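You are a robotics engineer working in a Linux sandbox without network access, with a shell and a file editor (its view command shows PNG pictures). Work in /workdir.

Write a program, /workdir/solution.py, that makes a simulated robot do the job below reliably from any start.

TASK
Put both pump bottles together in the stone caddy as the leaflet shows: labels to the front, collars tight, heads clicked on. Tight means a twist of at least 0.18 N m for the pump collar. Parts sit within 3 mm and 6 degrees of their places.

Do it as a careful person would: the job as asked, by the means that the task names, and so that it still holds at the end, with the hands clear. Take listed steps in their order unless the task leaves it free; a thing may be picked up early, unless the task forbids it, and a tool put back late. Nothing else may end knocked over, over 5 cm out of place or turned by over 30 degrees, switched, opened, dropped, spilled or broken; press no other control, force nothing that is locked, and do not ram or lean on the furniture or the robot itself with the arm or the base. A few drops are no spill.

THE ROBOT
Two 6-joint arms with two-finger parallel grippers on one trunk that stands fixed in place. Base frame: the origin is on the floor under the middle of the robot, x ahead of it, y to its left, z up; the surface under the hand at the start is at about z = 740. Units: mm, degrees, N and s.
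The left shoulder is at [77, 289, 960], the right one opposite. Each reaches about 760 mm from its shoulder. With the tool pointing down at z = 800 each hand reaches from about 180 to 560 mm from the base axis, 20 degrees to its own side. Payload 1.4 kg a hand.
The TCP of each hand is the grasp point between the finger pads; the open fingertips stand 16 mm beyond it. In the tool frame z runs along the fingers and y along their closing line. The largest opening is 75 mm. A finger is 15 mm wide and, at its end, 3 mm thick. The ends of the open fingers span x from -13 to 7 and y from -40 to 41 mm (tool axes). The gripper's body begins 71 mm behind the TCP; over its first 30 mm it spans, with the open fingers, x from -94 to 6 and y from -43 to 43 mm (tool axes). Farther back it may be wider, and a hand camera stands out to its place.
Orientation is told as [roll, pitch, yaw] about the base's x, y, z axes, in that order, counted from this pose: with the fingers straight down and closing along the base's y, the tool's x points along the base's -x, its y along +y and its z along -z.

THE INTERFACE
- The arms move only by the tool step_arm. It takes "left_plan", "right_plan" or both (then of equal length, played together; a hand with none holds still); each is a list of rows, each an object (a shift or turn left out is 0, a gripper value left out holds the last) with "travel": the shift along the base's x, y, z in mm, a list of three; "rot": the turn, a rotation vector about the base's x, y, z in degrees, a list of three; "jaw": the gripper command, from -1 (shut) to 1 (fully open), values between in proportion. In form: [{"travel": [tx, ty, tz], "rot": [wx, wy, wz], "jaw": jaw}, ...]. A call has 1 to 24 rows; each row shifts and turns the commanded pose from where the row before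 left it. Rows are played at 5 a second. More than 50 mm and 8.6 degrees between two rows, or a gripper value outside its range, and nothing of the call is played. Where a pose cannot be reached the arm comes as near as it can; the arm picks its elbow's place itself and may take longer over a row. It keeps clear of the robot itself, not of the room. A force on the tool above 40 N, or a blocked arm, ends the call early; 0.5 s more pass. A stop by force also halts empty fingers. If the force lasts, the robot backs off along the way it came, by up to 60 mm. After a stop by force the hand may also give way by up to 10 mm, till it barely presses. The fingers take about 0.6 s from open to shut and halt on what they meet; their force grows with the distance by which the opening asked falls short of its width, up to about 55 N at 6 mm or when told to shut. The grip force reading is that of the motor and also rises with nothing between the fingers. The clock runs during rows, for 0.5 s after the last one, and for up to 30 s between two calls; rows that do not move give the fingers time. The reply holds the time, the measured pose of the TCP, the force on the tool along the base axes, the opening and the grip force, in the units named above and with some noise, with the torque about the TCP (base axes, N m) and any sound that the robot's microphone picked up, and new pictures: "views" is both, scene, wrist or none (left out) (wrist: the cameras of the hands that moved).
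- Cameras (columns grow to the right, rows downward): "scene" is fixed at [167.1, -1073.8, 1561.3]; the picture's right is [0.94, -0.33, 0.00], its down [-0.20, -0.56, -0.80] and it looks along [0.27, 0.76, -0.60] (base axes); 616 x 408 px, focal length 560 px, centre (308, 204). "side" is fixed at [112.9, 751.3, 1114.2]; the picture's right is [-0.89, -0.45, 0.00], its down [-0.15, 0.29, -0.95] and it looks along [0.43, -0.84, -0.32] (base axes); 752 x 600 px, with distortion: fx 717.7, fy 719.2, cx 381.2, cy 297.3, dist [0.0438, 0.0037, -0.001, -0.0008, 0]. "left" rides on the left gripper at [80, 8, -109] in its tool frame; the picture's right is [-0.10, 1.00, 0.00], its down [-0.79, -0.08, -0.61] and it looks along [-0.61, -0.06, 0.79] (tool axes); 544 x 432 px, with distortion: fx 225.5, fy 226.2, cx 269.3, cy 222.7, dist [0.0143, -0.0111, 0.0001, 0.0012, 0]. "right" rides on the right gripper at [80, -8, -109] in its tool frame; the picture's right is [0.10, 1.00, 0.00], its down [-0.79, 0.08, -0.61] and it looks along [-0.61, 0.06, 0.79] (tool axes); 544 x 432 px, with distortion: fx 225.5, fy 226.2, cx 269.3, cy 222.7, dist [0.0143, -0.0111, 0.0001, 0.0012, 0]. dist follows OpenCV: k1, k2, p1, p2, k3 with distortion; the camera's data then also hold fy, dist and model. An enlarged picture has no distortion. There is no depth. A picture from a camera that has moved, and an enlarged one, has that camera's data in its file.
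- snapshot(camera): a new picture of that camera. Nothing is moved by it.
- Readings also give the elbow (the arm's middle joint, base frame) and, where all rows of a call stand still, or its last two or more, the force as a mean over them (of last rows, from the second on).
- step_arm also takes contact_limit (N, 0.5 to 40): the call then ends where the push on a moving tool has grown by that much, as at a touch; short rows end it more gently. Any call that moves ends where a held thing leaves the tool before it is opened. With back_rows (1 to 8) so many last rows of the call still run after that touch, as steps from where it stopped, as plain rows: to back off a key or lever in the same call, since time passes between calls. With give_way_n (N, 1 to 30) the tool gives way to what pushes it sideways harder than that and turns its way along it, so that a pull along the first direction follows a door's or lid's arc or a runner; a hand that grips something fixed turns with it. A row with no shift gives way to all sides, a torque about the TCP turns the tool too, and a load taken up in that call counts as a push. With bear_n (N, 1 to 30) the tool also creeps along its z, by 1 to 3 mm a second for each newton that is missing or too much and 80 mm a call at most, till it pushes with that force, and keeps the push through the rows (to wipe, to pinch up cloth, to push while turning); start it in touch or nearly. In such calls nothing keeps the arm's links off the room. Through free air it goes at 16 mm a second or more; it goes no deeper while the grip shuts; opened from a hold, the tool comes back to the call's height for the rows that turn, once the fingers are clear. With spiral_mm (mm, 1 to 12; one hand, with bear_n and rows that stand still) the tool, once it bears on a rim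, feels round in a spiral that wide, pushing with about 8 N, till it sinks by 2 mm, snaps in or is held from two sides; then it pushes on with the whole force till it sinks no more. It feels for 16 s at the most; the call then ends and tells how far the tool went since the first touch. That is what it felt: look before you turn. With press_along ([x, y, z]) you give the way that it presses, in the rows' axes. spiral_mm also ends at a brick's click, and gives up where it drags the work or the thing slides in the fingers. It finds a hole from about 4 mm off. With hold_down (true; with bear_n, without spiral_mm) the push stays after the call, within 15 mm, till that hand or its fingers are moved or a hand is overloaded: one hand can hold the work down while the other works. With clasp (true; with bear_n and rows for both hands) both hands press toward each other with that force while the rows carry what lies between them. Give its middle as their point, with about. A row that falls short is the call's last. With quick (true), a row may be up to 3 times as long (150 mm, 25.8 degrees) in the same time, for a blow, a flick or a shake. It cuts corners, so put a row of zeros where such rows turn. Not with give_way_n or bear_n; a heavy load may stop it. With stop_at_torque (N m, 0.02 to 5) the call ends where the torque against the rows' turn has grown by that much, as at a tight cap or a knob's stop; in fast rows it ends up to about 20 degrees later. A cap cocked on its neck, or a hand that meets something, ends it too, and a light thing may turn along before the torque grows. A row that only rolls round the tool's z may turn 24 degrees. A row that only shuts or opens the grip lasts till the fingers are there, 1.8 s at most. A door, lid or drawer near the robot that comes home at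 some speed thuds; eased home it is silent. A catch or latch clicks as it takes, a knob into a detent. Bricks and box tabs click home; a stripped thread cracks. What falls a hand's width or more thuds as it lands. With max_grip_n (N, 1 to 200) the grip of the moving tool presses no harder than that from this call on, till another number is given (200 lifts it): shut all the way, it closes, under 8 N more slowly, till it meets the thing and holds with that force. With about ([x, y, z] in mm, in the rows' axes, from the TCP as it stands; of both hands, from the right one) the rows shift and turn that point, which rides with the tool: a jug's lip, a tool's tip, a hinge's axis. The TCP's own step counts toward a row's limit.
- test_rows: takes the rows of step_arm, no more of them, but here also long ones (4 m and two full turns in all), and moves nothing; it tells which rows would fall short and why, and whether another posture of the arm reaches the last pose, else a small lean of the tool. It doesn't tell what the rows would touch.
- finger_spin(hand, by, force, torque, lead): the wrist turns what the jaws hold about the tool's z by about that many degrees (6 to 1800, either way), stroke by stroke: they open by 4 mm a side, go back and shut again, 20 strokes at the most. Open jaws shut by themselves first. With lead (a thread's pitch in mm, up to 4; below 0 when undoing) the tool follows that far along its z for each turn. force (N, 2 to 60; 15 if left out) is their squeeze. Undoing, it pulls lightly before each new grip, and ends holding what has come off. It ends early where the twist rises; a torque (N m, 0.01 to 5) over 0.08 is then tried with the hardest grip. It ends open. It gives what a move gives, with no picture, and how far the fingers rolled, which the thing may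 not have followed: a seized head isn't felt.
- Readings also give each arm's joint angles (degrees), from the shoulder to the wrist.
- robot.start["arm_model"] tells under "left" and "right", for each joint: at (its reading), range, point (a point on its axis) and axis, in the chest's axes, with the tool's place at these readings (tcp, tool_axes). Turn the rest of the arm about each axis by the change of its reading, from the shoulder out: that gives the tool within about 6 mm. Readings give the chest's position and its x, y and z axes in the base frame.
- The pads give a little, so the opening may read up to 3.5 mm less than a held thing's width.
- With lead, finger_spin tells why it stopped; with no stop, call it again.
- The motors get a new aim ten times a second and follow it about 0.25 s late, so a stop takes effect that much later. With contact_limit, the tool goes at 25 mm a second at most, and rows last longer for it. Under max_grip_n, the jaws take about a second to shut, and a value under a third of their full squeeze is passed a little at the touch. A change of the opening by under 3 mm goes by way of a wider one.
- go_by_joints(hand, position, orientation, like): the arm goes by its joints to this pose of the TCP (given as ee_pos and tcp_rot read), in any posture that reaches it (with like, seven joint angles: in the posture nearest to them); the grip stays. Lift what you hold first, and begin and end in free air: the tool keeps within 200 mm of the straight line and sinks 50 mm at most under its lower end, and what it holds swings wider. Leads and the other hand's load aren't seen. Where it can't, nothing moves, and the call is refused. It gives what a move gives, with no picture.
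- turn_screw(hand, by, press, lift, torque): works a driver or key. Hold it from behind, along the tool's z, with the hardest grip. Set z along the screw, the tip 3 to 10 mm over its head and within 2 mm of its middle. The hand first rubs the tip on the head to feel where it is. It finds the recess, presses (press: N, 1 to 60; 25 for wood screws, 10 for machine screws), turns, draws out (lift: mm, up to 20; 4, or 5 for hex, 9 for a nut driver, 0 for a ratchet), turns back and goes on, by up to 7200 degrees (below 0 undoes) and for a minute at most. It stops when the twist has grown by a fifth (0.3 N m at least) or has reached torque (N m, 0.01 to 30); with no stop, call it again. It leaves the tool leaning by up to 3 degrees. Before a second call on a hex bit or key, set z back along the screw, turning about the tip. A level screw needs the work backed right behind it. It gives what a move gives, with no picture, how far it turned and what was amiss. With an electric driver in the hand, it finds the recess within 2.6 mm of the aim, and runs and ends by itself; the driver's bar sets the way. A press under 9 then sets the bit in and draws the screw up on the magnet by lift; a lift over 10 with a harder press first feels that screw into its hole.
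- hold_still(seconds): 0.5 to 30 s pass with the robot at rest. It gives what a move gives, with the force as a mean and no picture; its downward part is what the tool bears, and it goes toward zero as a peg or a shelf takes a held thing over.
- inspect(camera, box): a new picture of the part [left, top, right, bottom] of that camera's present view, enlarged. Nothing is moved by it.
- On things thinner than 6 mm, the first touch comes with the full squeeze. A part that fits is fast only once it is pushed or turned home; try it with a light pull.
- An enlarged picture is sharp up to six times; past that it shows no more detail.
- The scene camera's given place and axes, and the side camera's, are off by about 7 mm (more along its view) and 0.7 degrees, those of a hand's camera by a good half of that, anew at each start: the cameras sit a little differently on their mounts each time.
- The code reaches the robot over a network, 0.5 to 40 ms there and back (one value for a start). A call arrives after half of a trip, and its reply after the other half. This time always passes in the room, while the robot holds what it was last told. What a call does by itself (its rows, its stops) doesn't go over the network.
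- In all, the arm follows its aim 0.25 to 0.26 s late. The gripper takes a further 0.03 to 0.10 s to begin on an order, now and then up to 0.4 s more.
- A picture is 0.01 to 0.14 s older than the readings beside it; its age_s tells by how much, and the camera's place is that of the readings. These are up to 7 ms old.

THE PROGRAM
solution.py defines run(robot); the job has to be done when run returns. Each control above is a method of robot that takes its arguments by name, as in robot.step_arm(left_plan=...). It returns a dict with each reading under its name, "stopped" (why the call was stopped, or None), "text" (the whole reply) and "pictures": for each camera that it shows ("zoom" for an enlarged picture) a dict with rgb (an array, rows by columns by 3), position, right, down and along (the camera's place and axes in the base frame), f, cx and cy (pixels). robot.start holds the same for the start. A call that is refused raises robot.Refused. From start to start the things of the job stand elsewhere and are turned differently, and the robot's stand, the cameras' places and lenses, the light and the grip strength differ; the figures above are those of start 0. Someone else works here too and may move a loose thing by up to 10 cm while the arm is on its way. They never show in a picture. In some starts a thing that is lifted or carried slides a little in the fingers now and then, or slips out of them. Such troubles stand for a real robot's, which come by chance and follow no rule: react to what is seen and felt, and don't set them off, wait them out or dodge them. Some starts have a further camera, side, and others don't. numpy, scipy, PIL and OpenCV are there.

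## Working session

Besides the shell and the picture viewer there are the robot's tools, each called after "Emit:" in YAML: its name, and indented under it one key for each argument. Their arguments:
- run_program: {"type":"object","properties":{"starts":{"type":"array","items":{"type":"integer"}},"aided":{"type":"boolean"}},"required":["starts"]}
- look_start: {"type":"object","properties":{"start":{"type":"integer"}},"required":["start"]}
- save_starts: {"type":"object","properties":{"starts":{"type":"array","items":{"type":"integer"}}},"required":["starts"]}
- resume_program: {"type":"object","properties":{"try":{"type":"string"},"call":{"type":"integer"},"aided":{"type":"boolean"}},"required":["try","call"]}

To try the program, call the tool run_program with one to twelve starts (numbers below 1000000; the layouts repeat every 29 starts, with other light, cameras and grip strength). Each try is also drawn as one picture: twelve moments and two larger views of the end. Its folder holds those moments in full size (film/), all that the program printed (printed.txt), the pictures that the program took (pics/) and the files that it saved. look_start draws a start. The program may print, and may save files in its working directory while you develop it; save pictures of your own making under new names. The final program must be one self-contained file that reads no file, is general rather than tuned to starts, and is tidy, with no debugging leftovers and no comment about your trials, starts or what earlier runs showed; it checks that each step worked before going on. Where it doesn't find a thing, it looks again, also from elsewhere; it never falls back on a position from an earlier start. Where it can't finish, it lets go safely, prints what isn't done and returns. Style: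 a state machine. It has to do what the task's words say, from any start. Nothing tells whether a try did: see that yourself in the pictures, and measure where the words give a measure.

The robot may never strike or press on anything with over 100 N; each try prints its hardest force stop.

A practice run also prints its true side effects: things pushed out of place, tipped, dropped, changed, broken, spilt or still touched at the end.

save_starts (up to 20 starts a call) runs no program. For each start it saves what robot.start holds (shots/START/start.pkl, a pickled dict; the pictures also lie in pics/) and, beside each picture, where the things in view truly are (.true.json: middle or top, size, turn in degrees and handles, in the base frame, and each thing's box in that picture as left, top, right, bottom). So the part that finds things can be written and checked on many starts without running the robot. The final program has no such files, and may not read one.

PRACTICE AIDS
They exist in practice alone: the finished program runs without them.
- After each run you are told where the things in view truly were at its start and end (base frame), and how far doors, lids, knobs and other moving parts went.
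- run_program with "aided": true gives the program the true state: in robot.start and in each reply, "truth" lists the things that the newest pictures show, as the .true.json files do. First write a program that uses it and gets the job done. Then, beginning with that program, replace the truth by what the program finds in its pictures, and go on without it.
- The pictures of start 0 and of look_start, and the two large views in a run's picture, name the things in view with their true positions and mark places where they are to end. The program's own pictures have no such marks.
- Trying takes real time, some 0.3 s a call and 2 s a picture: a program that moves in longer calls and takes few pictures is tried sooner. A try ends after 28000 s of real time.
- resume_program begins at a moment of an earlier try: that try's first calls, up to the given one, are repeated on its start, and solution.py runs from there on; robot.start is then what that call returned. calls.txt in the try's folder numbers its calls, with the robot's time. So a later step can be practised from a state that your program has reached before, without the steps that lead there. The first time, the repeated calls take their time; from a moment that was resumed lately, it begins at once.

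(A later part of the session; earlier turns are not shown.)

```bash
cd /workdir && cat src/70_job.py
```

```text
# ---------------------------------------------------------------------------- the job

STAND_WEIGHT = 5.0
THREAD_PITCH, THREAD_TURN, TIGHT_HEIGHT, TIGHT_TORQUE = 2.0, 1100.0, 96.0, 0.3
SURVEY_POSTURES = np.array([(-22.0, -25, 100, 84, 0, 0), (-12, 5, 70, 82, 0, 0)])
PATIENCE, SEARCHES = 40, 10


class Job:
    """The state machine. Each state is a method that returns the next one; a setback leads to recover.

    The stacks hold what is in place in each pocket, from the bottle up, and side names the one that is worked on.
    Fast are the collars found tight and the heads found clicked on and facing front. Patience runs out over the
    attempts since the last step forward.
    """

    def __init__(self, robot):
        self.robot, self.scene = robot, Scene(robot.start)
        self.rig = Rig(robot, self.scene)
        self.eyes = Eyes(self.rig, self.scene)
        self.finder, self.planner = Finder(self.eyes), Planner(self.scene)
        self.stacks, self.fast, self.clicked = {side: [] for side in BOTTLES}, set(), set()
        self.views = list(itertools.product(self.scene.arms, SURVEY_POSTURES))
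        self.arm, self.side, self.move, self.part = self.scene.arms[0], BOTTLES[0], None, None
        self.patience, self.searches, self.sought = PATIENCE, 0, None

    def run(self):
        state = self.begin
        while state:
            try:
                state = state()
            except (Setback, self.robot.Refused) as setback:
                print(f"Setback in {state.__name__}: {setback}.")
                self.patience -= 1
                self.planner.unrest += 0.5
                state = self.recover if self.patience > 0 else self.finish

    # ---- helpers

    @property
    def stack(self):
        return self.stacks[self.side]

    @property
    def socket(self):
        return self.stack[0] if self.stack else self.scene.pockets[self.side]

    @property
    def front(self):
        """The heading in the socket that counts as the front: midway between those of the bottle and the caddy."""
        return -heading(self.socket.local[:3, X]) / 2

    @property
    def cameras(self):
        return [self.arm.camera] + self.scene.fixed_cameras

    def awaited(self, side):
        """The kind of part that comes next on this side."""
        return (side, *PUMP_PARTS, None)[len(self.stacks[side])]

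    def host(self, thing):
        """What the part goes into or onto."""
        return [self.scene.pockets[self.side].parent, *self.stack][FITTINGS[thing.kind].host]

    def height(self, thing):
        return (inv(self.socket.pose) @ thing.pose)[2, 3]

    def askew(self, head):
        return abs(heading(head.local[:3, X]) - self.front)

    def advance(self):
        self.patience, self.planner.unrest = PATIENCE, 0.0

    def go(self, arm, joints, gap=None):
        self.arm = arm
        self.rig.drive(arm, self.planner.route(arm, joints, gap or arm.gap), 0.7 if arm.held else 1.0, gap)

    def travel(self, arm, joints, gap=None):
        """Takes the other arm out of the way, and this one to the posture."""
        other = self.scene.other(arm)
        if abs(other.joints - other.rest).max() > 3:
            self.go(other, other.rest)
        self.go(arm, joints, gap)

    def lift(self):
        """Straight up, and with a part in the hand so far that it is out of any bottle below."""
        thing, height = self.arm.held, HOVER
        for pocket in self.scene.pockets.values() if thing and thing.kind in FITTINGS else ():
            x, y, z = apply(inv(pocket.pose) @ self.arm.tool.pose, PAD)
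            if math.hypot(x, y) < 40:
                height = max(HOVER / 2, FITTINGS[thing.kind].clear + self.move.hold.height + 18 - z)
        self.rig.rise(self.arm, height)

    def release(self):
        """Lets go, and takes the fingers off the thing."""
        arm, hold = self.arm, self.move.hold
        self.rig.open(arm, hold.width + 0.85 * hold.room)
        self.part, arm.held = arm.held, None
        self.part.attach(None)
        self.rig.rise(arm, HOVER + 30 * (self.part.kind == "collar"))

    def sees(self, thing):
        """Whether the hand's camera sees the thing in its place; if it cannot tell, it looks from nearby."""
        arm, posture = self.arm, self.arm.joints
        seen = self.eyes.look(arm.camera, thing)[0]
        if seen is None:
            self.go(arm, self.planner.peek(arm, thing.middle))
            seen = self.eyes.look(arm.camera, thing)[0]
            if seen:
                self.go(arm, posture)
        return seen

    def lose(self, thing, reason):
        """Forgets a thing that is not where it should be."""
        for arm in self.scene.arms:
            arm.held = None if arm.held is thing else arm.held
        for stack in self.stacks.values():
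            stack[:] = [part for part in stack if part is not thing]
        thing.attach(None)
        thing.trust, self.finder.unseen[:] = 0, 1
        return Setback(f"the {thing.kind} {reason}")

    # ---- looking round

    def begin(self):
        """Clears the view of the fixed cameras, and finds what they show."""
        for arm in self.scene.arms:
            self.eyes.find_fingers(arm, Picture(arm.camera, self.robot.start["pictures"][arm.name]))
            self.rig.drive(arm, [arm.rest])
        pictures = [self.rig.picture(camera) for camera in self.scene.fixed_cameras]
        for picture in pictures:
            self.finder.place_leaflet(picture)
        for picture in pictures:
            self.finder.scan(picture)
        return self.survey

    def survey(self):
        """Looks down at one more part of the table."""
        arm, posture = self.views.pop(0)
        self.travel(arm, posture * (SIDE[arm.name], 1, 1, 1, 1, 1))
        picture = self.rig.picture(arm.camera)
        self.finder.scan(picture)
        self.finder.place_leaflet(picture)
        return self.take_stock

    def take_stock(self):
        """Goes on looking till the whole kit is found, or what is missing has been sought for long enough."""
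        if self.views:
            return self.survey
        self.patience -= 1
        if self.patience <= 0:
            return self.finish
        if self.scene.missing() != self.sought:
            self.sought, self.searches = self.scene.missing(), 0
        if (self.sought and self.searches < SEARCHES) or "caddy" in self.sought or self.scene.unread():
            return self.search
        if not self.planner.table:
            places = np.array([thing.middle[:2] for thing in self.scene.known(*LOOKS) if thing.trust > 1])
            self.planner.table = places.min(0) - (0, 60), places.max(0)
        return self.choose

    def search(self):
        """Looks from a new place: at a face that may be lettered, or for a thing that is missing."""
        self.searches += 1
        if self.searches % 5 == 4:
            return self.peer
        unread = next(iter(self.scene.unread()), None)
        if unread:
            lettering, placed = LETTERING[unread.kind], unread.pose @ spin(Z, self.planner.random.choice(unread.fronts))
            target, normal = apply(placed, lettering.points.mean((0, 1))), placed[:3, :3] @ lettering.normal
        else:
            target, normal = self.finder.likeliest(self.scene.lost(*self.sought)), UP
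        self.travel(*self.planner.viewpoint(target, normal), FULL_GAP)
        self.finder.scan(self.rig.picture(self.arm.camera))
        return self.take_stock

    def peer(self):
        """Looks whether a missing part has got into a place that awaits it.

        A spring cannot be seen there; one that was lost right over it counts as inside till the piston tells.
        """
        for side in BOTTLES:
            self.side, kind = side, self.awaited(side)
            over = any(norm((thing.middle - self.socket.pose[:3, 3])[:2]) < 20 for thing in self.scene.lost(kind))
            if kind in self.sought and (kind != "spring" or (over and self.searches > 5)):
                self.part = self.scene.enlist(kind)
                self.part.local = self.socket.pose
                self.look_at_socket(kind)
                if self.is_in_socket(self.part):
                    self.part.trust = FULL_TRUST
                    return self.confirm
                self.part.attach(None)
        return self.take_stock

    def look_at_socket(self, kind):
        target = apply(self.socket.pose, [0, 0, FITTINGS[kind].release + BLOCKS[kind][-1].top])
        self.travel(*self.planner.viewpoint(target), FULL_GAP)

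    # ---- deciding

    def choose(self):
        """Makes fast what is in place, fetches what the bottles would be in the way of, and then takes the next part."""
        for side, stack in self.stacks.items():
            if stack and stack[-1].kind in ("collar", "head") and stack[-1] not in self.fast:
                self.side = side
                return self.tighten if stack[-1].kind == "collar" else self.start(cheapest(
                    self.planner.fitting(stack[-1], picks, self.socket.pose) for picks in self.planner.all_picks(stack[-1])))
        level = min(map(len, self.stacks.values()))
        sides = sorted((side for side in BOTTLES if len(self.stacks[side]) == level),
                       key=lambda side: -self.scene.pockets[side].pose[0, 3])
        self.side, done = sides[0], level > len(PUMP_PARTS)
        move = cheapest(self.planner.plan(thing, self.socket.pose, thing.kind == self.awaited(self.side))
                        for thing in self.scene.loose(*PUMP_PARTS)
                        if level <= PUMP_PARTS.index(thing.kind) + 1 and self.planner.is_awkward(thing))
        stand, home = self.scene.best("stand"), self.scene.stand_goal()
        if not move and home is not None and (done or self.patience == PATIENCE - 1):
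            move = cheapest(self.planner.putting(stand, picks, home) for picks in self.planner.all_picks(stand))
        if move or done:
            return self.start(move) if move else self.review
        options = [(np.inf, self.side, None)]
        for side in sides:
            self.side = side
            moves = [self.planner.plan(thing, self.socket.pose, True) for thing in self.scene.loose(self.awaited(side))]
            options += [(move.cost + FULL_TRUST - move.thing.trust, side, move) for move in moves if move]
            if any(cost < EASY for cost, _, _ in options):
                break
        _, self.side, move = min(options, key=lambda option: option[0])
        return self.start(move)

    def start(self, move):
        self.move = move
        return self.approach if move else self.search

    # ---- taking and putting

    def approach(self):
        """Takes the open fingers round the thing, looking at it on the way down."""
        _, arm, thing, hold, grip, _, _ = self.move
        planned, rocking = thing.middle, 2.5 * (thing.kind == "barrel")
        self.travel(arm, arm.joints_for(aloft(thing.pose @ grip, HOVER)), hold.width + hold.room)
        thing.unsettle((1.5, 1.5, 0, rocking, rocking, 1.5))
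        if not self.sees(thing):
            raise self.lose(thing, "is not where it was")
        if norm(thing.middle - planned) > 12:
            return self.take_stock
        self.rig.glide(arm, aloft(thing.pose @ grip, HOVER - 12))
        if hold != HOLDS[thing.kind][0] or thing.kind == "stand":
            self.eyes.look(arm.camera, thing)
            self.rig.settle(arm, aloft(thing.pose @ grip, HOVER / 2))
        self.rig.glide(arm, aloft(thing.pose @ grip, 3))
        thing.unsettle((0.5, 0.5, 0, 0, 0, 0.5))
        if self.eyes.look(arm.camera, thing)[0] is False:
            raise self.lose(thing, "is not between the fingers")
        self.rig.settle(arm, thing.pose @ grip, tries=2)
        return self.grasp

    def grasp(self):
        _, arm, thing, hold, _, _, _ = self.move
        self.rig.grip(arm, hold.force)
        if not (arm.gap > 3 if hold.rough else -4.5 < arm.gap - hold.width < 2.5):
            self.rig.open(arm, hold.width + hold.room)
            thing.unsettle((4, 4, 0, 0, 0, 6))
            raise Setback(f"the fingers did not close on the {thing.kind}")
        if thing.kind == "stand":
            self.rig.push(arm, arm.aim, STAND_WEIGHT, thing.middle)
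            arm.aim = arm.joints
        arm.held, thing.trust = thing, FULL_TRUST
        thing.attach(arm.tool)
        axis = thing.local[:3, Z]
        thing.local = pose(swing(axis, axis * (1, hold.rough, 1)), PAD) @ shift(*-PAD) @ thing.local
        thing.loosen((0.7, 1.5, 0.7, 2, 3, 2), arm.tool.pose @ shift(*PAD))
        thing.loosen((0, 0, 0, 0, 0, 2.5))
        if thing in self.stack:
            self.eyes.find_held(arm)
            return self.press
        self.lift()
        self.eyes.find_held(arm)
        return self.carry

    def carry(self):
        """Takes the part over its goal; if it sits otherwise in the fingers than planned, the plan is made anew."""
        _, arm, thing, hold, grip, goal, final = self.move
        gripped = shift(z=hold.height)
        if goal is None or norm(unscrew(inv(gripped) @ grip @ thing.local @ gripped)) > 7:
            self.patience -= 1
            move = self.planner.replan(self.move, self.socket.pose)
            if not move or self.patience <= 0:
                raise Setback(f"there is no place for the {thing.kind} in this grip")
            self.move = move
            return self.carry
        self.travel(arm, arm.joints_for(aloft(goal @ grip, FITTINGS[thing.kind].clear + 18 if final else HOVER)))
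        before = thing.local
        if not self.eyes.find_held(arm) and final:
            self.move = self.move._replace(goal=None, final=False)
            return self.carry
        if norm(rotvec(inv(before) @ thing.local)) > 5:
            return self.carry
        return self.insert if final else self.set_down

    def set_down(self):
        _, arm, thing, _, _, goal, _ = self.move
        self.rig.settle(arm, aloft(goal @ inv(thing.local), 7), tries=2)
        thing.loosen((1, 0.2, 1, 0.3, 2, 0.3), arm.tool.pose @ shift(*PAD))
        self.eyes.look(arm.camera, thing)
        self.rig.glide(arm, shift(z=-0.8) @ goal @ inv(thing.local), 0.1, touching=True)
        if thing.kind == "stand":
            self.rig.push(arm, arm.aim, -STAND_WEIGHT, thing.middle)
            arm.aim = arm.joints
        self.release()
        thing.put(None, resting(thing.kind, thing.settled()[1], thing.middle), (3, 3, 0.3, 0.3, 0.3, 4))
        if not self.sees(thing):
            raise self.lose(thing, "did not stay where it was put")
        return self.take_stock

    # ---- fitting

    def over_socket(self, height, offset=(0, 0)):
        """The tool pose that holds the part at this height, in line with the mouth of its host till it is in."""
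        thing = self.arm.held
        host, back = self.host(thing), inv(self.socket.pose)
        mouth = apply(back @ host.pose, [0, 0, host.blocks[-1].top])[:2] * (host.kind != "caddy")
        mouth *= np.clip((height - FITTINGS[thing.kind].gate + 16) / 8, 0, 1)
        turn = self.front if thing.kind in FACING else heading((back @ self.move.goal)[:3, X])
        return self.socket.pose @ shift(*(mouth + offset), height) @ spin(Z, turn) @ inv(thing.local)

    def line_up(self, height, cameras):
        """Sees the part and its host in the same pictures, and holds the one over the other."""
        arm, thing = self.arm, self.arm.held
        host = self.host(thing)
        others = [part for part in self.stack[:2] if part is not host]
        self.rig.glide(arm, self.over_socket(height + 3))
        thing.loosen((0.5, 0.1, 0.5, 0.3, 1, 0.3), arm.tool.pose @ shift(*PAD))
        verdicts = [self.eyes.look(camera, host, thing, *others[1:], also=others[:1]) for camera in cameras]
        for part, seen in zip((host, thing), zip(*verdicts)):
            if verdict(seen) is False:
                raise Setback(f"the {part.kind} is not seen where it should be")
        self.rig.settle(arm, self.over_socket(height))

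    def circle_down(self, top, bottom, radius, count):
        """Lowers the part in so many rows, circling so that it finds its way in; it ends in the middle."""
        turns = np.arange(1, count + 1) * 2 * math.pi / 4.4
        offsets = radius * np.c_[np.cos(turns), np.sin(turns)] * (turns < turns[-1])[:, None]
        tools = [self.over_socket(*step) for step in zip(np.linspace(top, bottom, count + 1)[1:], offsets)]
        self.rig.trace(self.arm, tools, 2.5 * (self.arm.held.kind == "head"))

    def insert(self):
        """Lowers the part bit by bit; where it sits on a rim it is lifted, lined up again and circled more widely."""
        thing = self.arm.held
        fitting = FITTINGS[thing.kind]
        self.scene.pockets[self.side].parent.unsettle((1, 1, 0, 0, 0, 0.5))
        self.line_up(fitting.clear + 12, self.cameras[:1])
        height, snags, stuck = fitting.gate + 3, 0, False
        self.line_up(height, self.cameras)
        while height > fitting.release:
            lower = max(height - (7.5 if stuck else 9), fitting.release)
            self.circle_down(height, lower, 0.5 + 0.6 * snags * stuck, 24 if stuck else 12)
            height, stuck = lower, self.height(thing) > lower + 3 or (thing.kind == "head" and not self.click())
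            if stuck:
                height, snags = fitting.gate + 3 if thing.kind == "head" else self.height(thing) + 2.5, snags + 1
                if snags > 4:
                    raise Setback(f"the {thing.kind} does not go in")
                thing.loosen((0.5, 0.2, 0.5, 1.5, 2.5, 1.5), self.arm.tool.pose @ shift(*PAD))
                self.line_up(height, self.cameras[::-1])
        self.release()
        return self.confirm

    def click(self):
        """Pushes the held head straight down its stem, harder and harder; True once it is heard to snap on."""
        arm, head = self.arm, self.arm.held
        self.rig.glide(arm, self.over_socket(self.height(head)), 0.3, touching=True)
        for force in range(4, 30, 3):
            if head in self.clicked or self.rig.snapped:
                break
            self.rig.push(arm, arm.joints_for(self.over_socket(self.height(head))), -force, head.pose[:3, 3])
        self.rig.drive(arm, [arm.joints_for(self.over_socket(self.height(head)))], 0.2, touching=True)
        if self.rig.snapped:
            self.clicked.add(head)
        return head in self.clicked

    def press(self):
        """Turns a head that is on its stem to the front, and clicks it on if it is not yet."""
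        self.click()
        self.release()
        return self.confirm

    def is_in_socket(self, thing, heights=None):
        """Measures how the part sits; False if it is not seen. A spring in its place is hidden by the barrel."""
        fitting = FITTINGS[thing.kind]
        heights = heights or [*np.arange(fitting.seat, fitting.gate + 4, 4)] + [SUNK_HEIGHT] * (thing.kind == "piston")
        seen = self.eyes.gauge(self.cameras, thing, self.socket, heights, self.stack[:1] or [self.host(thing)])
        return bool(seen) or (thing.kind == "spring" and self.height(thing) < fitting.seat + 1)

    def is_seated(self, thing):
        return (abs(self.height(thing) - FITTINGS[thing.kind].seat) < (8 if thing.kind == "head" else 4)
                and angle(thing.pose[:3, Z], self.socket.pose[:3, Z]) < 6)

    def confirm(self):
        """Sees whether the part has come to rest in its place; if it seems not, looks again from elsewhere."""
        thing = self.part
        if not (self.is_in_socket(thing) and self.is_seated(thing)):
            thing.attach(None)
            self.look_at_socket(thing.kind)
            if not self.is_in_socket(thing):
                raise self.lose(thing, "is not seen in its place")
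        if thing not in self.stack:
            if not self.is_seated(thing):
                thing.attach(None)
                if thing.kind == "piston" and self.height(thing) < SUNK_HEIGHT + 5:
                    raise self.lose(self.stack[-1], "is not under its piston")
                raise Setback(f"the {thing.kind} does not sit right")
            self.stack.append(thing)
            self.advance()
        if thing.kind == "head" and self.askew(thing) < 3 and (
                thing in self.clicked or self.height(thing) < FITTINGS["head"].seat + 1.2):
            self.fast.add(thing)
        return self.take_stock

    def twist(self, arc, at, degrees, torque, pace):
        """Turns the collar stroke by stroke along the arc of grips, from the one that the open hand is at.

        Returns the grip that the hand ends at, how far the collar turned, and whether the torque stopped it.
        """
        arm, hold, turned = self.arm, HOLDS["collar"][0], 0.0
        step = rotvec(arc[1] @ inv(arc[0]))[2]
        while True:
            falls = [shift(z=TIGHT_HEIGHT + 2.5 + THREAD_PITCH * step * index / 360) for index in range(len(arc))]
            postures = arm.joints_for(self.socket.pose @ falls @ arc)
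            self.rig.drive(arm, postures[at::-1])
            self.rig.settle(arm, arm.tool_at(postures[0]), tries=2)
            self.rig.grip(arm, hold.force)
            if abs(arm.gap - hold.width) > 3:
                raise Setback("the fingers did not close on the collar")
            last = min(len(arc), 1 + math.ceil((degrees - turned) / abs(step)))
            stopped = self.rig.drive(arm, postures[1:last], pace, touching=True, stop_at_torque=torque)
            at = norm(postures - arm.joints, axis=1).argmin()
            turned += abs(step) * (at if stopped else last - 1)
            self.rig.open(arm, hold.width + hold.room)
            if stopped or turned >= degrees - 1:
                return at, turned, "torque" in str(stopped)

    def tighten(self):
        """Screws the collar down till it holds the torque twice over; one that binds too high is undone again."""
        collar, hold = self.stack[-1], HOLDS["collar"][0]
        arm, arc, entries = self.planner.stroke(collar, self.socket.pose @ shift(z=TIGHT_HEIGHT + 2.5))

        def around(index, above):
            return self.socket.pose @ shift(z=TIGHT_HEIGHT + 2.5 + above) @ arc[index]

        self.travel(arm, arm.joints_for(around(entries[0], 70)), hold.width + hold.room)
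        self.scene.pockets[self.side].parent.unsettle((1, 1, 0, 0, 0, 0.5))
        for above in (35, 0):
            if not verdict(self.eyes.look(arm.camera, self.socket, collar)):
                raise Setback("the collar is not seen where it should be")
            self.rig.glide(arm, around(entries[0], above))
        self.eyes.look(arm.camera, collar)
        at, turned, tight = entries[0], 0.0, False
        for _ in range(4):
            if not tight and turned < 1.4 * THREAD_TURN:
                at, more, stopped = self.twist(arc, at, 1.5 * THREAD_TURN - turned, TIGHT_TORQUE, 0.8)
                at, last, tight = self.twist(arc, at, 24, TIGHT_TORQUE + 0.05, 0.2) if stopped else (at, 0, False)
                turned += more + last
        high = self.is_in_socket(collar, [TIGHT_HEIGHT, TIGHT_HEIGHT + 4]) and self.height(collar) > TIGHT_HEIGHT + 1.8
        if tight and high:
            at = len(arc) - 1 - self.twist(arc[::-1], len(arc) - 1 - at, turned + 120, 2 * TIGHT_TORQUE, 0.6)[0]
        way_out = entries[abs(entries - at).argmin()]
        self.rig.drive(arm, arm.joints_for(around(np.linspace(at, way_out, 1 + abs(at - way_out)).round().astype(int), 0)))
        self.rig.rise(arm, 70)
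        if high or not tight:
            raise Setback("the collar did not come down tight")
        self.fast.add(collar)
        self.advance()
        return self.take_stock

    # ---- ending

    def recover(self):
        """Gets the hand clear, and takes stock of what it holds and of what lies where."""
        arm, caddy = self.arm, self.scene.best("caddy")
        self.rig.relax(arm)
        self.rig.play(arm, [{}])
        if arm.held and arm.gap < 1.8:
            self.lose(arm.held, "left the hand")
        if not arm.held and arm.squeezing:
            self.rig.open(arm, arm.gap + 12)
        self.lift()
        if caddy:
            caddy.unsettle((3, 3, 0, 0, 0, 1.5))
            if verdict([self.eyes.look(camera, caddy)[0] for camera in self.cameras]) is False:
                caddy.unsettle((12, 12, 0, 0, 0, 5))
                caddy.trust *= bool(verdict([self.eyes.look(camera, caddy)[0] for camera in self.cameras]))
        for camera in self.cameras[::-1]:
            self.finder.scan(self.rig.picture(camera))
        if not arm.held:
            return self.take_stock
        ready = self.eyes.find_held(arm) and self.scene.best("caddy") and not self.scene.unread()
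        self.move = self.move._replace(goal=None, final=self.move.final and ready and self.planner.unrest < 1.5)
        return self.carry

    def review(self):
        """A last look at both bottles, with the hands out of the way."""
        self.travel(self.arm, self.arm.rest, FULL_GAP)
        for side, (bottle, *_, head) in self.stacks.items():
            self.side = side
            head.unsettle((0.3, 0.3, 1, 0, 0, 2))
            seen = verdict([self.eyes.look(camera, head, bottle)[0] for camera in self.scene.fixed_cameras])
            if seen and self.askew(head) > 4.2:
                self.fast.remove(head)
                return self.take_stock
        return self.finish

    def finish(self):
        """Puts down what is held, takes the hands away, and tells what is not done."""
        for arm in (self.arm, self.scene.other(self.arm)):
            with contextlib.suppress(Setback, self.robot.Refused):
                if arm.held:
                    self.let_go(arm)
            with contextlib.suppress(Setback, self.robot.Refused):
                self.go(arm, arm.rest)
        undone = [f"the {kind} is not in place on the {side} side" for side, stack in self.stacks.items()
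                  for kind in ("bottle", *PUMP_PARTS)[len(stack):]]
        undone += [f"the {part.kind} of the {side} bottle is not fast" for side, stack in self.stacks.items()
                   for part in stack if part.kind in ("collar", "head") and part not in self.fast]
        if self.scene.stand_goal() is not None:
            undone.append("the stand is not back in its place")
        print("Not done: " + "; ".join(undone) + "." if undone else "Both pump bottles are put together.")

    def let_go(self, arm):
        """Lowers the held thing, over a free place if one can be reached, till it touches down."""
        with contextlib.suppress(Setback):
            move = self.planner.replan(self.move._replace(goal=None, final=False), None)
            if move:
                self.travel(arm, arm.joints_for(aloft(move.goal @ move.grip, HOVER)))
        clearance = apply(arm.held.pose, arm.held.shape.points)[:, 2].min() - TABLE
        self.rig.glide(arm, shift(z=-clearance) @ arm.tool.pose, touching=True, contact_limit=20)
        self.release()


def run(robot):
    Job(robot).run()
```

```bash
cd /workdir && cat src/55_plan.py src/45_scene.py
```

```text
# ---------------------------------------------------------------------------- planning

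# A way to hold a thing: the height and the width at which it is gripped, the squeeze, how far the fingertips reach
# past that point, how much wider the fingers open, and how far the closing line may turn away from its x axis.
# A rough hold closes level, however the thing lies, at y in its frame; it only serves to get it out of a corner.
Hold = namedtuple("Hold", "height width force depth room skew rough y", defaults=[8, 14, 90, False, 0])
BOTTLE_HOLDS = [Hold(103.5, 34, 55), Hold(102, 34, 55, 5, 10), Hold(102, 34, 55, 8, 34, rough=True)]

# The first hold is the usual one, the others are for tight places. The stand is taken by its two holes.
HOLDS = {
    "amber": BOTTLE_HOLDS,
    "green": BOTTLE_HOLDS,
    "barrel": [Hold(96, 32.4, 50), Hold(96, 32.4, 50, 5, 10), Hold(76, 26.1, 50, 5, 10), Hold(46, 5.7, 50, 6, 12),
               Hold(25, 5.7, 50, 5, 12), Hold(9, 5.7, 50, 4, 12), Hold(12, 5.7, 50, 3, 24, rough=True),
               Hold(82, 26.1, 50, 8, 36, rough=True)],
    "spring": [Hold(22, 16.8, 10), Hold(22, 16.8, 10, 5, 10), Hold(23.5, 16.8, 10, 3.5, 10),
               Hold(13, 16.8, 4, 6, 22, rough=True)],
    "piston": [Hold(35, 11.2, 25), Hold(42, 11.2, 25, 6, 10), Hold(5, 19.3, 25, 6, 10),
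               Hold(24, 11.2, 15, 5, 48, rough=True)],
    "collar": [Hold(13, 41.4, 30), Hold(13, 41.4, 30, 5, 10), Hold(13, 41.4, 20, 8, 18, rough=True)],
    "head": [Hold(18, 34, 55, 8, 14, 30), Hold(18, 34, 55, 6, 10, 45), Hold(14, 34, 55, 7, 10, 45),
             Hold(14, 34, 20, 8, 16, rough=True), Hold(15, 34, 20, 8, 36, rough=True, y=-9)],
    "stand": [Hold(75, 50.5, 200, 8, 16.5, 0)],
}

# Heights of a part's foot above that of its bottle: when it is clear of what it goes into, when it meets the
# narrowest place on its way, when it is let go, and when it has come to rest. Then what it goes into, counted
# from the caddy up. A piston with no spring under it sinks to SUNK_HEIGHT.
Fitting = namedtuple("Fitting", "clear gate release seat host")
FITTINGS = {
    "amber": Fitting(24, 24, 0, 0, 0),
    "green": Fitting(24, 24, 0, 0, 0),
    "barrel": Fitting(108, 48, 25, 14, 1),
    "spring": Fitting(120, 120, 109, 82, 2),
    "piston": Fitting(120, 120, 109, 108, 2),
    "collar": Fitting(156, 131, 101.5, 101.5, 4),
    "head": Fitting(156, 156, 152, 144.6, 4),
}
SUNK_HEIGHT = 82.0
TOPPLING = {"head": [(0.55, -0.835, 0), (-0.55, -0.835, 0)]}  # set down on its spout, a head falls on its side
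FACING = BOTTLES + ("head",)
GRIP_TURNS, GRIP_LEANS = np.meshgrid(np.arange(0, 360, 6.0), np.r_[-156:157:6, 56, 58, 63], indexing="ij")
HOVER = 40.0
TRAVEL_ROOM = 28.0
JOINT_LEVERS = np.array([8.0, 8, 6, 4, 3, 2])
EASY, AWKWARD = 6.0, 9.0
HANDY_PLACES = ((380, -300), (380, 300), (330, 0), (460, -400), (460, 380), (440, -540))

# Grips are tool poses in the thing's frame. A final move takes the thing to its place in a bottle or the caddy.
Picks = namedtuple("Picks", "arm hold grips costs")
Move = namedtuple("Move", "cost arm thing hold grip goal final")


@functools.lru_cache
def approaches(depth):
    """The closing line crosses the z axis at each turn, and the fingers lean about that line."""
    pad = shift(depth - FINGER_FRONT - 0.5, 0, depth - FINGER[0, 0])
    return spin(Z, GRIP_TURNS + 90) @ TOOL_DOWN @ spin(Y, -GRIP_LEANS) @ pad


def grips(hold, placed):
    return shift(0, hold.y, hold.height) @ (inv(pose(placed)) if hold.rough else np.eye(4)) @ approaches(hold.depth)


def poor_view(grip):
    """The cost of how badly the hand's camera sees the foot of a thing in this grip."""
    lean = np.degrees(np.arctan2(-grip[..., Z, X], -grip[..., Z, Z]))
    return ((lean - 20) / 50) ** 2 + 4 * np.exp(-((lean + 33) / 18) ** 2)


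def shortfall(value, comfortable, least):
    """A cost that rises from nothing at a comfortable value to one at the least that will do."""
    return np.where(value < least, np.inf, (np.maximum(comfortable - value, 0) / (comfortable - least)) ** 2)


def cheapest(moves):
    return min((move for move in moves if move and np.isfinite(move.cost)), key=lambda move: move.cost, default=None)


class Planner:
    """Chooses grips, places and ways.

    Table holds two corners of the part of it that may be used. Unrest adds chance to the costs, so that a grip
    that failed is not tried over and over.
    """

    def __init__(self, scene):
        self.scene, self.random = scene, np.random.default_rng(0)
        self.table, self.unrest = None, 0.0

    def strain(self, arm, tools, lift, gap, obstacles):
        """How near the arm comes to its limits and to obstacles at each tool pose and above it.

        An open fingertip may brush the table, which the soft arm gives way to.
        """
        joints = arm.joints_for(np.array([aloft(tools, height) for height in (0, lift / 2, lift)]))
        tips = place_balls(tools, hand_balls(round(gap))[:TIP_BALLS])
        cost = 4 * shortfall(arm.leeway(joints).min(0), 20, 2)
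        cost += 3 * shortfall((tips[..., 2] - tips[..., 3]).min(-1) - TABLE, 4, -3.5)
        able = np.isfinite(cost)
        if able.any():
            balls = arm.balls(joints[:, able], gap)
            cost[able] += shortfall(self.scene.distances(balls[..., :TIP_BALLS, :], obstacles, 0).min((0, 2)), 5, 0.5)
            cost[able] += 4 * shortfall(self.scene.distances(balls[..., TIP_BALLS:, :], obstacles).min((0, 2)), 10, 1)
        return cost

    def screening(self, cameras, target, obstacles):
        """From nothing to one, how much the obstacles hide the target from a camera at each of these poses."""
        line = np.linspace(target, cameras[..., :3, 3], 16, axis=-2)
        room = self.scene.distances(np.concatenate([line, 0 * line[..., :1]], -1), obstacles, 0).min(-1)
        return np.clip(0.4 - room / 16, 0, 1)

    def grip_costs(self, arm, thing, hold, placed, obstacles, lift=HOVER):
        tools = placed @ grips(hold, placed)
        allowed = (abs(wrap(2 * GRIP_TURNS)) <= 2 * hold.skew) & (tools[..., Z, Z] < 0.3)
        cost, itself = np.where(allowed, 0, np.inf), [(placed, thing.blocks)]
        if thing.kind == "stand":
            cost, itself = cost + 8 * shortfall(28 - abs(GRIP_LEANS - 21), 22, 0), []
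        cost[allowed] += self.strain(arm, tools[allowed], lift, hold.width + hold.room, obstacles + itself)
        able = np.isfinite(cost)
        cameras = np.array([aloft(tools[able], height) for height in (0, HOVER)]) @ arm.camera.local
        cost[able] += 1.5 * self.screening(cameras, apply(placed, [0, 0, hold.height]), obstacles).sum(0)
        cost += self.unrest * (1 + np.sin(GRIP_LEANS / 20 + self.random.uniform(0, 2 * math.pi))) / 2
        return cost + 4 * tools[..., Z, Y] ** 2 + (wrap(2 * GRIP_TURNS) / 80) ** 2 * (hold.skew < 90)

    def picks(self, thing, placed, obstacles, holds):
        """The grips that can take the thing from a pose; of a round thing, only the best at each lean."""
        found = []
        for arm, hold in itertools.product(self.scene.arms, holds):
            cost = self.grip_costs(arm, thing, hold, placed, obstacles)
            cost += 1.5 * math.sqrt(HOLDS[thing.kind].index(hold)) + EASY * hold.rough
            keep = np.isfinite(cost) & ((cost == cost.min(0)) | (thing.kind in FACING))
            if keep.any():
                found.append(Picks(arm, hold, grips(hold, placed)[keep], cost[keep]))
        return found

    def all_picks(self, thing, ignore=None):
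        return self.picks(thing, thing.pose, self.scene.obstacles([thing, ignore]), HOLDS[thing.kind])

    def is_awkward(self, thing):
        """Whether the thing would be hard to take once the bottles are in the way."""
        return all(picks.costs.min() > 4 for picks in self.picks(thing, thing.pose, self.scene.lasting(), HOLDS[thing.kind][:1]))

    def fitting(self, thing, picks, socket):
        """The best way to take the part to its place with one of these grips."""
        fitting = FITTINGS[thing.kind]
        goals = socket @ spin(Z, np.arange(0, 360, 360 if thing.kind in FACING else 10))
        lowered = goals @ shift(z=fitting.release)
        cost = picks.costs + poor_view(picks.grips) + self.strain(
            picks.arm, lowered[:, None] @ picks.grips, fitting.clear - fitting.release + 18,
            picks.hold.width + picks.hold.room, self.scene.obstacles([thing]))
        goal, grip = np.unravel_index(cost.argmin(), cost.shape)
        return Move(cost[goal, grip], picks.arm, thing, picks.hold, picks.grips[grip], goals[goal], True)

    def putting(self, thing, picks, goal):
        """The best way to put the thing down at the goal with one of these grips."""
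        cost = picks.costs + self.strain(picks.arm, goal @ picks.grips, HOVER, picks.hold.width + picks.hold.room,
                                         self.scene.obstacles([thing]))
        return Move(cost.min(), picks.arm, thing, picks.hold, picks.grips[cost.argmin()], goal, False)

    def free_places(self, thing, attitude, keep_off):
        """Poses on the table, in several parts of it and at several turns, with room around them."""
        (near, right), (_, left) = self.table
        spots = box(np.arange(near, 601, 20), np.arange(right, left, 20), [0])
        obstacles = self.scene.obstacles([thing]) + self.scene.lasting() + keep_off
        for turn in range(0, 360, 30):
            placed = resting(thing.kind, spin(Z, turn) @ attitude, np.zeros(2))
            points = spots[:, None] + apply(placed, thing.balls[:, :3])
            room = np.min([block_distance(apply(inv(frame), points), block) - thing.balls[:, 3]
                           for frame, blocks in obstacles for block in blocks], axis=(0, 2))
            cramped = 200 * shortfall(room, 60, 12) + 100 * shortfall(points[..., 0].min(1) - near, 40, 0)
            if np.isfinite(cramped).any():
                for spot in {np.argmin(cramped + norm(spots[:, :2] - wish, axis=1)) for wish in HANDY_PLACES}:
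                    yield shift(*spots[spot]) @ placed

    def detour(self, thing, all_picks, socket, keep_off=()):
        """The best way to put the thing down where it can be gripped anew, and taken on to the socket if given.

        Where it cannot be taken on at once, it is best put where the next grip can come nearest to its top.
        """
        present, attitude = thing.settled()
        attitudes = [attitude] + [pose(swing(unit(down), -UP)) for down in RESTS[thing.kind] + TOPPLING.get(thing.kind, [])
                                  if down[Z] < present[Z]]
        moves = [cheapest(self.putting(thing, picks, goal) for picks in all_picks)
                 for attitude in attitudes for goal in self.free_places(thing, attitude, list(keep_off))]
        best, obstacles = None, self.scene.obstacles([thing]) + self.scene.lasting()
        for move in sorted(filter(None, moves), key=lambda each: each.cost):
            if socket is None:
                return move
            if best and move.cost + 2.5 > best.cost:
                break
            following = self.picks(thing, move.goal, obstacles, HOLDS[thing.kind][:3 if move.goal[Z, Z] < -0.9 else 1])
            onward = cheapest(self.fitting(thing, picks, socket) for picks in following)
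            later = min(((picks.costs + angle(picks.grips[:, :3, Z], -UP) / 5).min() for picks in following), default=50)
            best = cheapest([best, move._replace(cost=move.cost + (onward.cost + 1.5 if onward else later + 2 * AWKWARD))])
        return best

    def onward(self, thing, all_picks, socket, due):
        """The best move with one of these grips: straight to the socket if the part is due and that is easy."""
        direct = cheapest(self.fitting(thing, picks, socket) for picks in all_picks if due and not picks.hold.rough)
        return direct if direct and direct.cost < EASY else cheapest([direct, self.detour(thing, all_picks, socket)])

    def clearing(self, thing, blocker):
        """The best way to move another thing out of the way, with the cost of the grip that this allows."""
        freed = self.all_picks(thing, blocker)
        if not freed:
            return None
        arm, hold, all_grips, costs = min(freed, key=lambda picks: picks.costs.min())
        balls = arm.balls(arm.joints_for(thing.pose @ all_grips[costs.argmin()]), hold.width + hold.room)
        keep_off = [(shift(*ball[:3]), [post(ball[3], -ball[3], ball[3])]) for ball in balls if ball[3] > 11]
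        move = self.detour(blocker, self.all_picks(blocker), None, keep_off)
        return move and move._replace(cost=costs.min() + 0.2 * move.cost + (blocker.kind == "stand"))

    def plan(self, thing, socket, due):
        """The next move that gets a loose part on its way."""
        picks = self.all_picks(thing)
        least = min((each.costs.min() for each in picks), default=np.inf)
        if least > EASY:
            clearing = cheapest(self.clearing(thing, other) for other in self.scene.loose()
                                if other is not thing and norm(other.middle - thing.middle) < 280)
            if clearing and clearing.cost + 2 < least:
                return clearing._replace(cost=clearing.cost + AWKWARD)
        return self.onward(thing, picks, socket, due)

    def replan(self, move, socket):
        """The best move for the held thing as it sits in the fingers; at the worst it is put down as it hangs."""
        _, arm, thing, hold, _, goal, final = move
        picks = Picks(arm, hold, inv(thing.local)[None], np.zeros(1))
        if thing.kind == "stand":
            return cheapest([goal is not None and self.putting(thing, picks, goal)]) or self.detour(thing, [picks], None)
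        return self.onward(thing, [picks], socket, final) or cheapest(
            self.putting(thing, picks, place) for place in self.free_places(thing, TOOL_DOWN @ thing.local, []))

    def stroke(self, thing, placed):
        """The arm and the grips, in their order, for the longest easy clockwise turn of a thing about its axis."""
        best, obstacles = (0, None, None), self.scene.obstacles([thing])
        hold, count = HOLDS[thing.kind][0], len(GRIP_TURNS)
        for arm in self.scene.arms:
            cost = self.grip_costs(arm, thing, hold, placed, obstacles, 10)
            entries = np.isfinite(self.grip_costs(arm, thing, hold, placed, obstacles, 70))
            for first, lean in np.argwhere(cost < EASY):
                turns = (first - np.arange(count)) % count
                worst = np.maximum.accumulate(cost[turns, lean])
                worth = np.arange(count) * np.maximum.accumulate(entries[turns, lean]) / (
                    1 + (worst / 4) ** 2 + ((GRIP_LEANS[0, lean] - 15) / 60) ** 2)
                if worth.max() > best[0]:
                    turns = turns[:worth.argmax() + 1]
                    best = (worth.max(), arm, grips(hold, placed)[turns, lean], np.flatnonzero(entries[turns, lean]))
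        if not best[0]:
            raise Setback(f"no hand can turn the {thing.kind}")
        return best[1:]

    def lookout(self, candidates, target, normal):
        """Of arms with postures and their costs, the best free one that sees a point on a face with this normal."""
        options, obstacles = [], self.scene.obstacles()
        screens = self.scene.obstacles([thing for thing in self.scene.known() if norm(thing.middle - target) < 1])
        for arm, joints, cost in candidates:
            cameras = arm.tool_at(joints) @ arm.camera.local
            seen, rays = apply(inv(cameras), [target])[:, 0], cameras[:, :3, 3] - target
            cost += (angle(rays, normal) / 50) ** 2 + ((norm(rays, axis=1) - 260) / 150) ** 2
            cost += (angle(seen, (0, -0.4, 1)) / 20) ** 4 + shortfall(arm.leeway(joints), 20, 5)
            best = np.argsort(cost)[:80]
            free = self.scene.distances(arm.balls(joints[best], FULL_GAP), obstacles, TABLE + 40).min(1) > 30
            cost = cost[best] + 20 * self.screening(cameras[best], target + 0.04 * rays[best], screens)
            options += [(each, arm, posture) for each, posture in zip(cost[free], joints[best][free])]
        best = min(options, key=lambda option: option[0], default=[np.inf])
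        if best[0] == np.inf:
            raise Setback("there is no place to look from")
        return best[1:]

    def viewpoint(self, target, normal=UP):
        """An arm and a posture, anywhere, from which to look at the target."""
        candidates = []
        for arm in self.scene.arms:
            joints = self.random.uniform((-50, -30, 30, 110, -60, -90), (50, 70, 140, 220, 60, 90), (4000, 6))
            joints[:, 0] += heading(target - SHOULDER[arm.name])
            joints[:, 3] -= joints[:, 1] + joints[:, 2]
            candidates.append((arm, joints, 0))
        return self.lookout(candidates, target, normal)

    def peek(self, arm, target):
        """A posture near the arm's present one from which to look at the target."""
        steps = self.random.normal(size=(4000, 6))
        joints = arm.joints + steps * (8, 15, 20, 20, 20, 25)
        return self.lookout([(arm, joints, 0.3 * (steps ** 2).sum(1))], target, UP)[1]

    def route(self, arm, goal, gap):
        """Postures that lead to the goal clear of everything, by a road map whose edges are tested when needed."""
        cargo, other = arm.held, self.scene.other(arm)
        obstacles = self.scene.obstacles([cargo])
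        neighbour = other.balls(other.joints, other.gap)
        neighbour = neighbour[neighbour[:, 3] > 11]
        ends = np.array([arm.joints, goal])

        def tilts(joints):
            return angle((arm.tool_at(joints) @ cargo.local)[..., :3, Z], UP)

        def room(joints):
            balls = arm.balls(joints, gap, cargo)
            big = balls[:, balls[0, :, 3] > 11][:, ::2, None]
            apart = (norm(big[..., :3] - neighbour[:, :3], axis=-1) - big[..., 3] - neighbour[:, 3]).min((1, 2))
            free = np.minimum(self.scene.distances(balls, obstacles).min(1), apart - 20)
            return np.where(tilts(joints) > tilts(ends).max() + 25, -99, free) if cargo and cargo.kind not in PUMP_PARTS else free

        def is_free(joints):
            away = norm((joints[:, None] - ends) * JOINT_LEVERS, axis=2)
            return room(joints) >= np.minimum(TRAVEL_ROOM, (end_room - 1 + 0.15 * away).min(1))

        end_room = room(ends)
        along = np.linspace(*ends, 5)
        tools = arm.tool_at(along)
        if cargo:
            upright = (tools @ cargo.local)[:, :3, Z]
            for tool, axis, wanted in zip(tools, upright, np.linspace(upright[0], upright[-1], 5)):
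                tool[:3, :3] = swing(axis, wanted) @ tool[:3, :3]
        raised = arm.joints_for(np.array([shift(z=lift) @ tools for lift in (30, 70, 120, 180)])).reshape(-1, 6)
        scattered = self.random.normal(np.repeat(along, 16, 0) - (0, 15, 0, 0, 0, 0), (10, 15, 20, 20, 20, 20))
        nodes = np.vstack([raised, scattered, arm.rest])
        nodes = nodes[arm.leeway(nodes) > 1]
        nodes = np.vstack([ends, nodes[is_free(nodes)]])
        lengths = norm((nodes[:, None] - nodes) * JOINT_LEVERS, axis=2) + 60
        tested = set()
        for _ in range(400):
            following = dijkstra(lengths, indices=1, return_predecessors=True)[1]
            if following[0] < 0:
                break
            path = [0]
            while path[-1] != 1:
                path.append(following[path[-1]])
            for a, b in zip(path, path[1:]):
                if (a, b) not in tested and not is_free(np.linspace(nodes[a], nodes[b], int(lengths[a, b] / 18))).all():
                    lengths[a, b] = lengths[b, a] = np.inf
                    break
                tested.add((a, b))
            else:
                return nodes[path[1:]]
        raise Setback(f"the {arm.name} arm has no free way")


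# ---------------------------------------------------------------------------- the scene

BOTTLES = ("amber", "green")
PUMP_PARTS = ("barrel", "spring", "piston", "collar", "head")
DARK_KINDS = ("caddy", "collar", "head")
KIT = Counter(("leaflet", "caddy", "stand") + BOTTLES + 2 * PUMP_PARTS)
TRUNK = (np.eye(4), [Block(160, 500, 0, 0, 850)])
FINISHED_BOTTLE = BOTTLE_BLOCKS + [post(21, 96, 170)]
POCKET_FLOOR = 8.0
FULL_TRUST = 3


class Scene:
    """The arms, the cameras and the things, with what hides or blocks what."""

    def __init__(self, start):
        self.belief = belief = Belief()
        self.arms = [Arm(belief, name, start) for name in HANDS]
        self.fixed_cameras = [Camera(belief, None, camera_pose(data), (6, 6, 12, 0.6, 0.6, 0.6), name, data)
                              for name, data in start["pictures"].items() if name in ("scene", "side")]
        self.things, self.stand_home = [], None
        self.pockets = {side: Frame(belief, None, shift(x=POCKET_X[side], z=POCKET_FLOOR), np.zeros(6))
                        for side in BOTTLES}

    def enlist(self, kind):
        self.things.append(Thing(self.belief, kind))
        return self.things[-1]

    def anchor(self):
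        """Ties the pockets to the caddy, and notes where the stand belongs once it is found."""
        for pocket in self.pockets.values():
            pocket.parent = self.best("caddy") or pocket.parent
        stand = self.best("stand")
        if stand and stand.trust > 1 and not self.stand_home:
            self.stand_home = Frame(self.belief, stand, np.eye(4), np.zeros(6))
            self.stand_home.attach(None)

    def known(self, *kinds):
        """The things whose place is known, the most trusted first."""
        return sorted((thing for thing in self.things if thing.trust > 0 and (thing.kind in kinds or not kinds)),
                      key=lambda thing: -thing.trust)

    def best(self, kind):
        return next(iter(self.known(kind)), None)

    def unread(self):
        """The things whose lettered side is not yet known."""
        return [thing for thing in self.known() if len(thing.fronts) > 1 and thing is self.best(thing.kind)]

    def loose(self, *kinds):
        return [thing for thing in self.known(*kinds or ("stand",) + BOTTLES + PUMP_PARTS) if thing.parent is None]

    def lost(self, *kinds):
        return [thing for thing in self.things if thing.trust <= 0 and thing.kind in kinds]

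    def missing(self):
        return KIT - Counter(thing.kind for thing in self.known())

    def stand_goal(self):
        """The pose to which the stand has to go back; None if it is there."""
        stand = self.best("stand")
        if not (stand and self.stand_home):
            return None
        home = self.stand_home.pose
        home = home @ spin(Z, 180 * (angle(home[:3, X], stand.pose[:3, X]) > 90))
        return home if norm(unscrew(inv(home) @ stand.pose)) > 22 else None

    def other(self, arm):
        return self.arms[arm is self.arms[0]]

    def occlusion(self, camera, kind, place, ignore):
        """A test of which points of a thing at this place, given in the camera's frame, cannot be made out.

        The outline of a dark thing is lost in front of other dark things as well as behind them.
        """
        back = inv(camera.pose)
        middle = apply(back, place)
        dark = kind in DARK_KINDS
        covers = [(other.shape, other.pose, 1.0, dark and other.kind in DARK_KINDS)
                  for other in self.known() if other not in ignore]
        balls = np.zeros((0, 4))
        for arm in self.arms:
            covers += [(shape, placed, 1.0 if camera is arm.camera else 3.0, dark) for shape, placed in arm.outlines()]
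            if camera is not arm.camera:
                covers.append((CAMERA_SHAPE, arm.tool.pose, 0.0, dark))
                balls = np.vstack([balls, place_balls(back, arm.link_balls(arm.joints))])
        near = []
        for shape, placed, grow, behind in covers:
            centre = apply(back @ placed, shape.middle)
            size = sum(math.asin(min(1, radius / norm(place))) for radius, place
                       in ((shape.radius, centre), (SHAPES[kind].radius + 20, middle)))
            if angle(centre, middle) * DEG < size:
                near.append((shape, inv(back @ placed), grow, 3 * behind))

        def hidden(points, outer=True):
            reach = np.clip(points @ balls[:, :3].T / (points * points).sum(1, keepdims=True), 0, 1)
            result = (norm(reach[..., None] * points[:, None] - balls[:, :3], axis=2) < balls[:, 3]).any(1)
            for shape, into, grow, beyond in near:
                result |= shape.hides(into[:3, 3], apply(into, (1 + beyond * outer) * points), grow)
            return result

        return hidden

    def obstacles(self, ignore=()):
        return [TRUNK] + [(thing.pose, thing.blocks) for thing in self.known() if thing not in ignore]

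    def lasting(self):
        """The obstacles that are there to stay, now or later."""
        reserved = [(pocket, FINISHED_BOTTLE) for pocket in self.pockets.values()] + [(self.stand_home, BLOCKS["stand"])]
        reserved += [(thing, thing.blocks) for thing in self.known("leaflet", "caddy")]
        return [TRUNK] + [(frame.pose, blocks) for frame, blocks in reserved if frame]

    @staticmethod
    def distances(balls, obstacles, table=TABLE):
        """The distance of each ball to the table or the nearest obstacle, as far as that is under 40 mm."""
        flat = balls.reshape(-1, 4)
        points, radii = np.ascontiguousarray(flat[:, :3]), flat[:, 3]
        room = points[:, 2] - table - radii
        squares = (points * points).sum(1)
        for placed, blocks in obstacles:
            size = max(norm([b.half_x, b.half_y + abs(b.y), max(b.top, -b.foot)]) for b in blocks)
            origin = placed[:3, 3]
            near = np.flatnonzero(squares - 2 * points @ origin + origin @ origin < (size + 40 + radii) ** 2)
            if len(near):
                local = apply(inv(placed), points[near])
                for block in blocks:
                    room[near] = np.minimum(room[near], block_distance(local, block) - radii[near])
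        return room.reshape(balls.shape[:-1])
```

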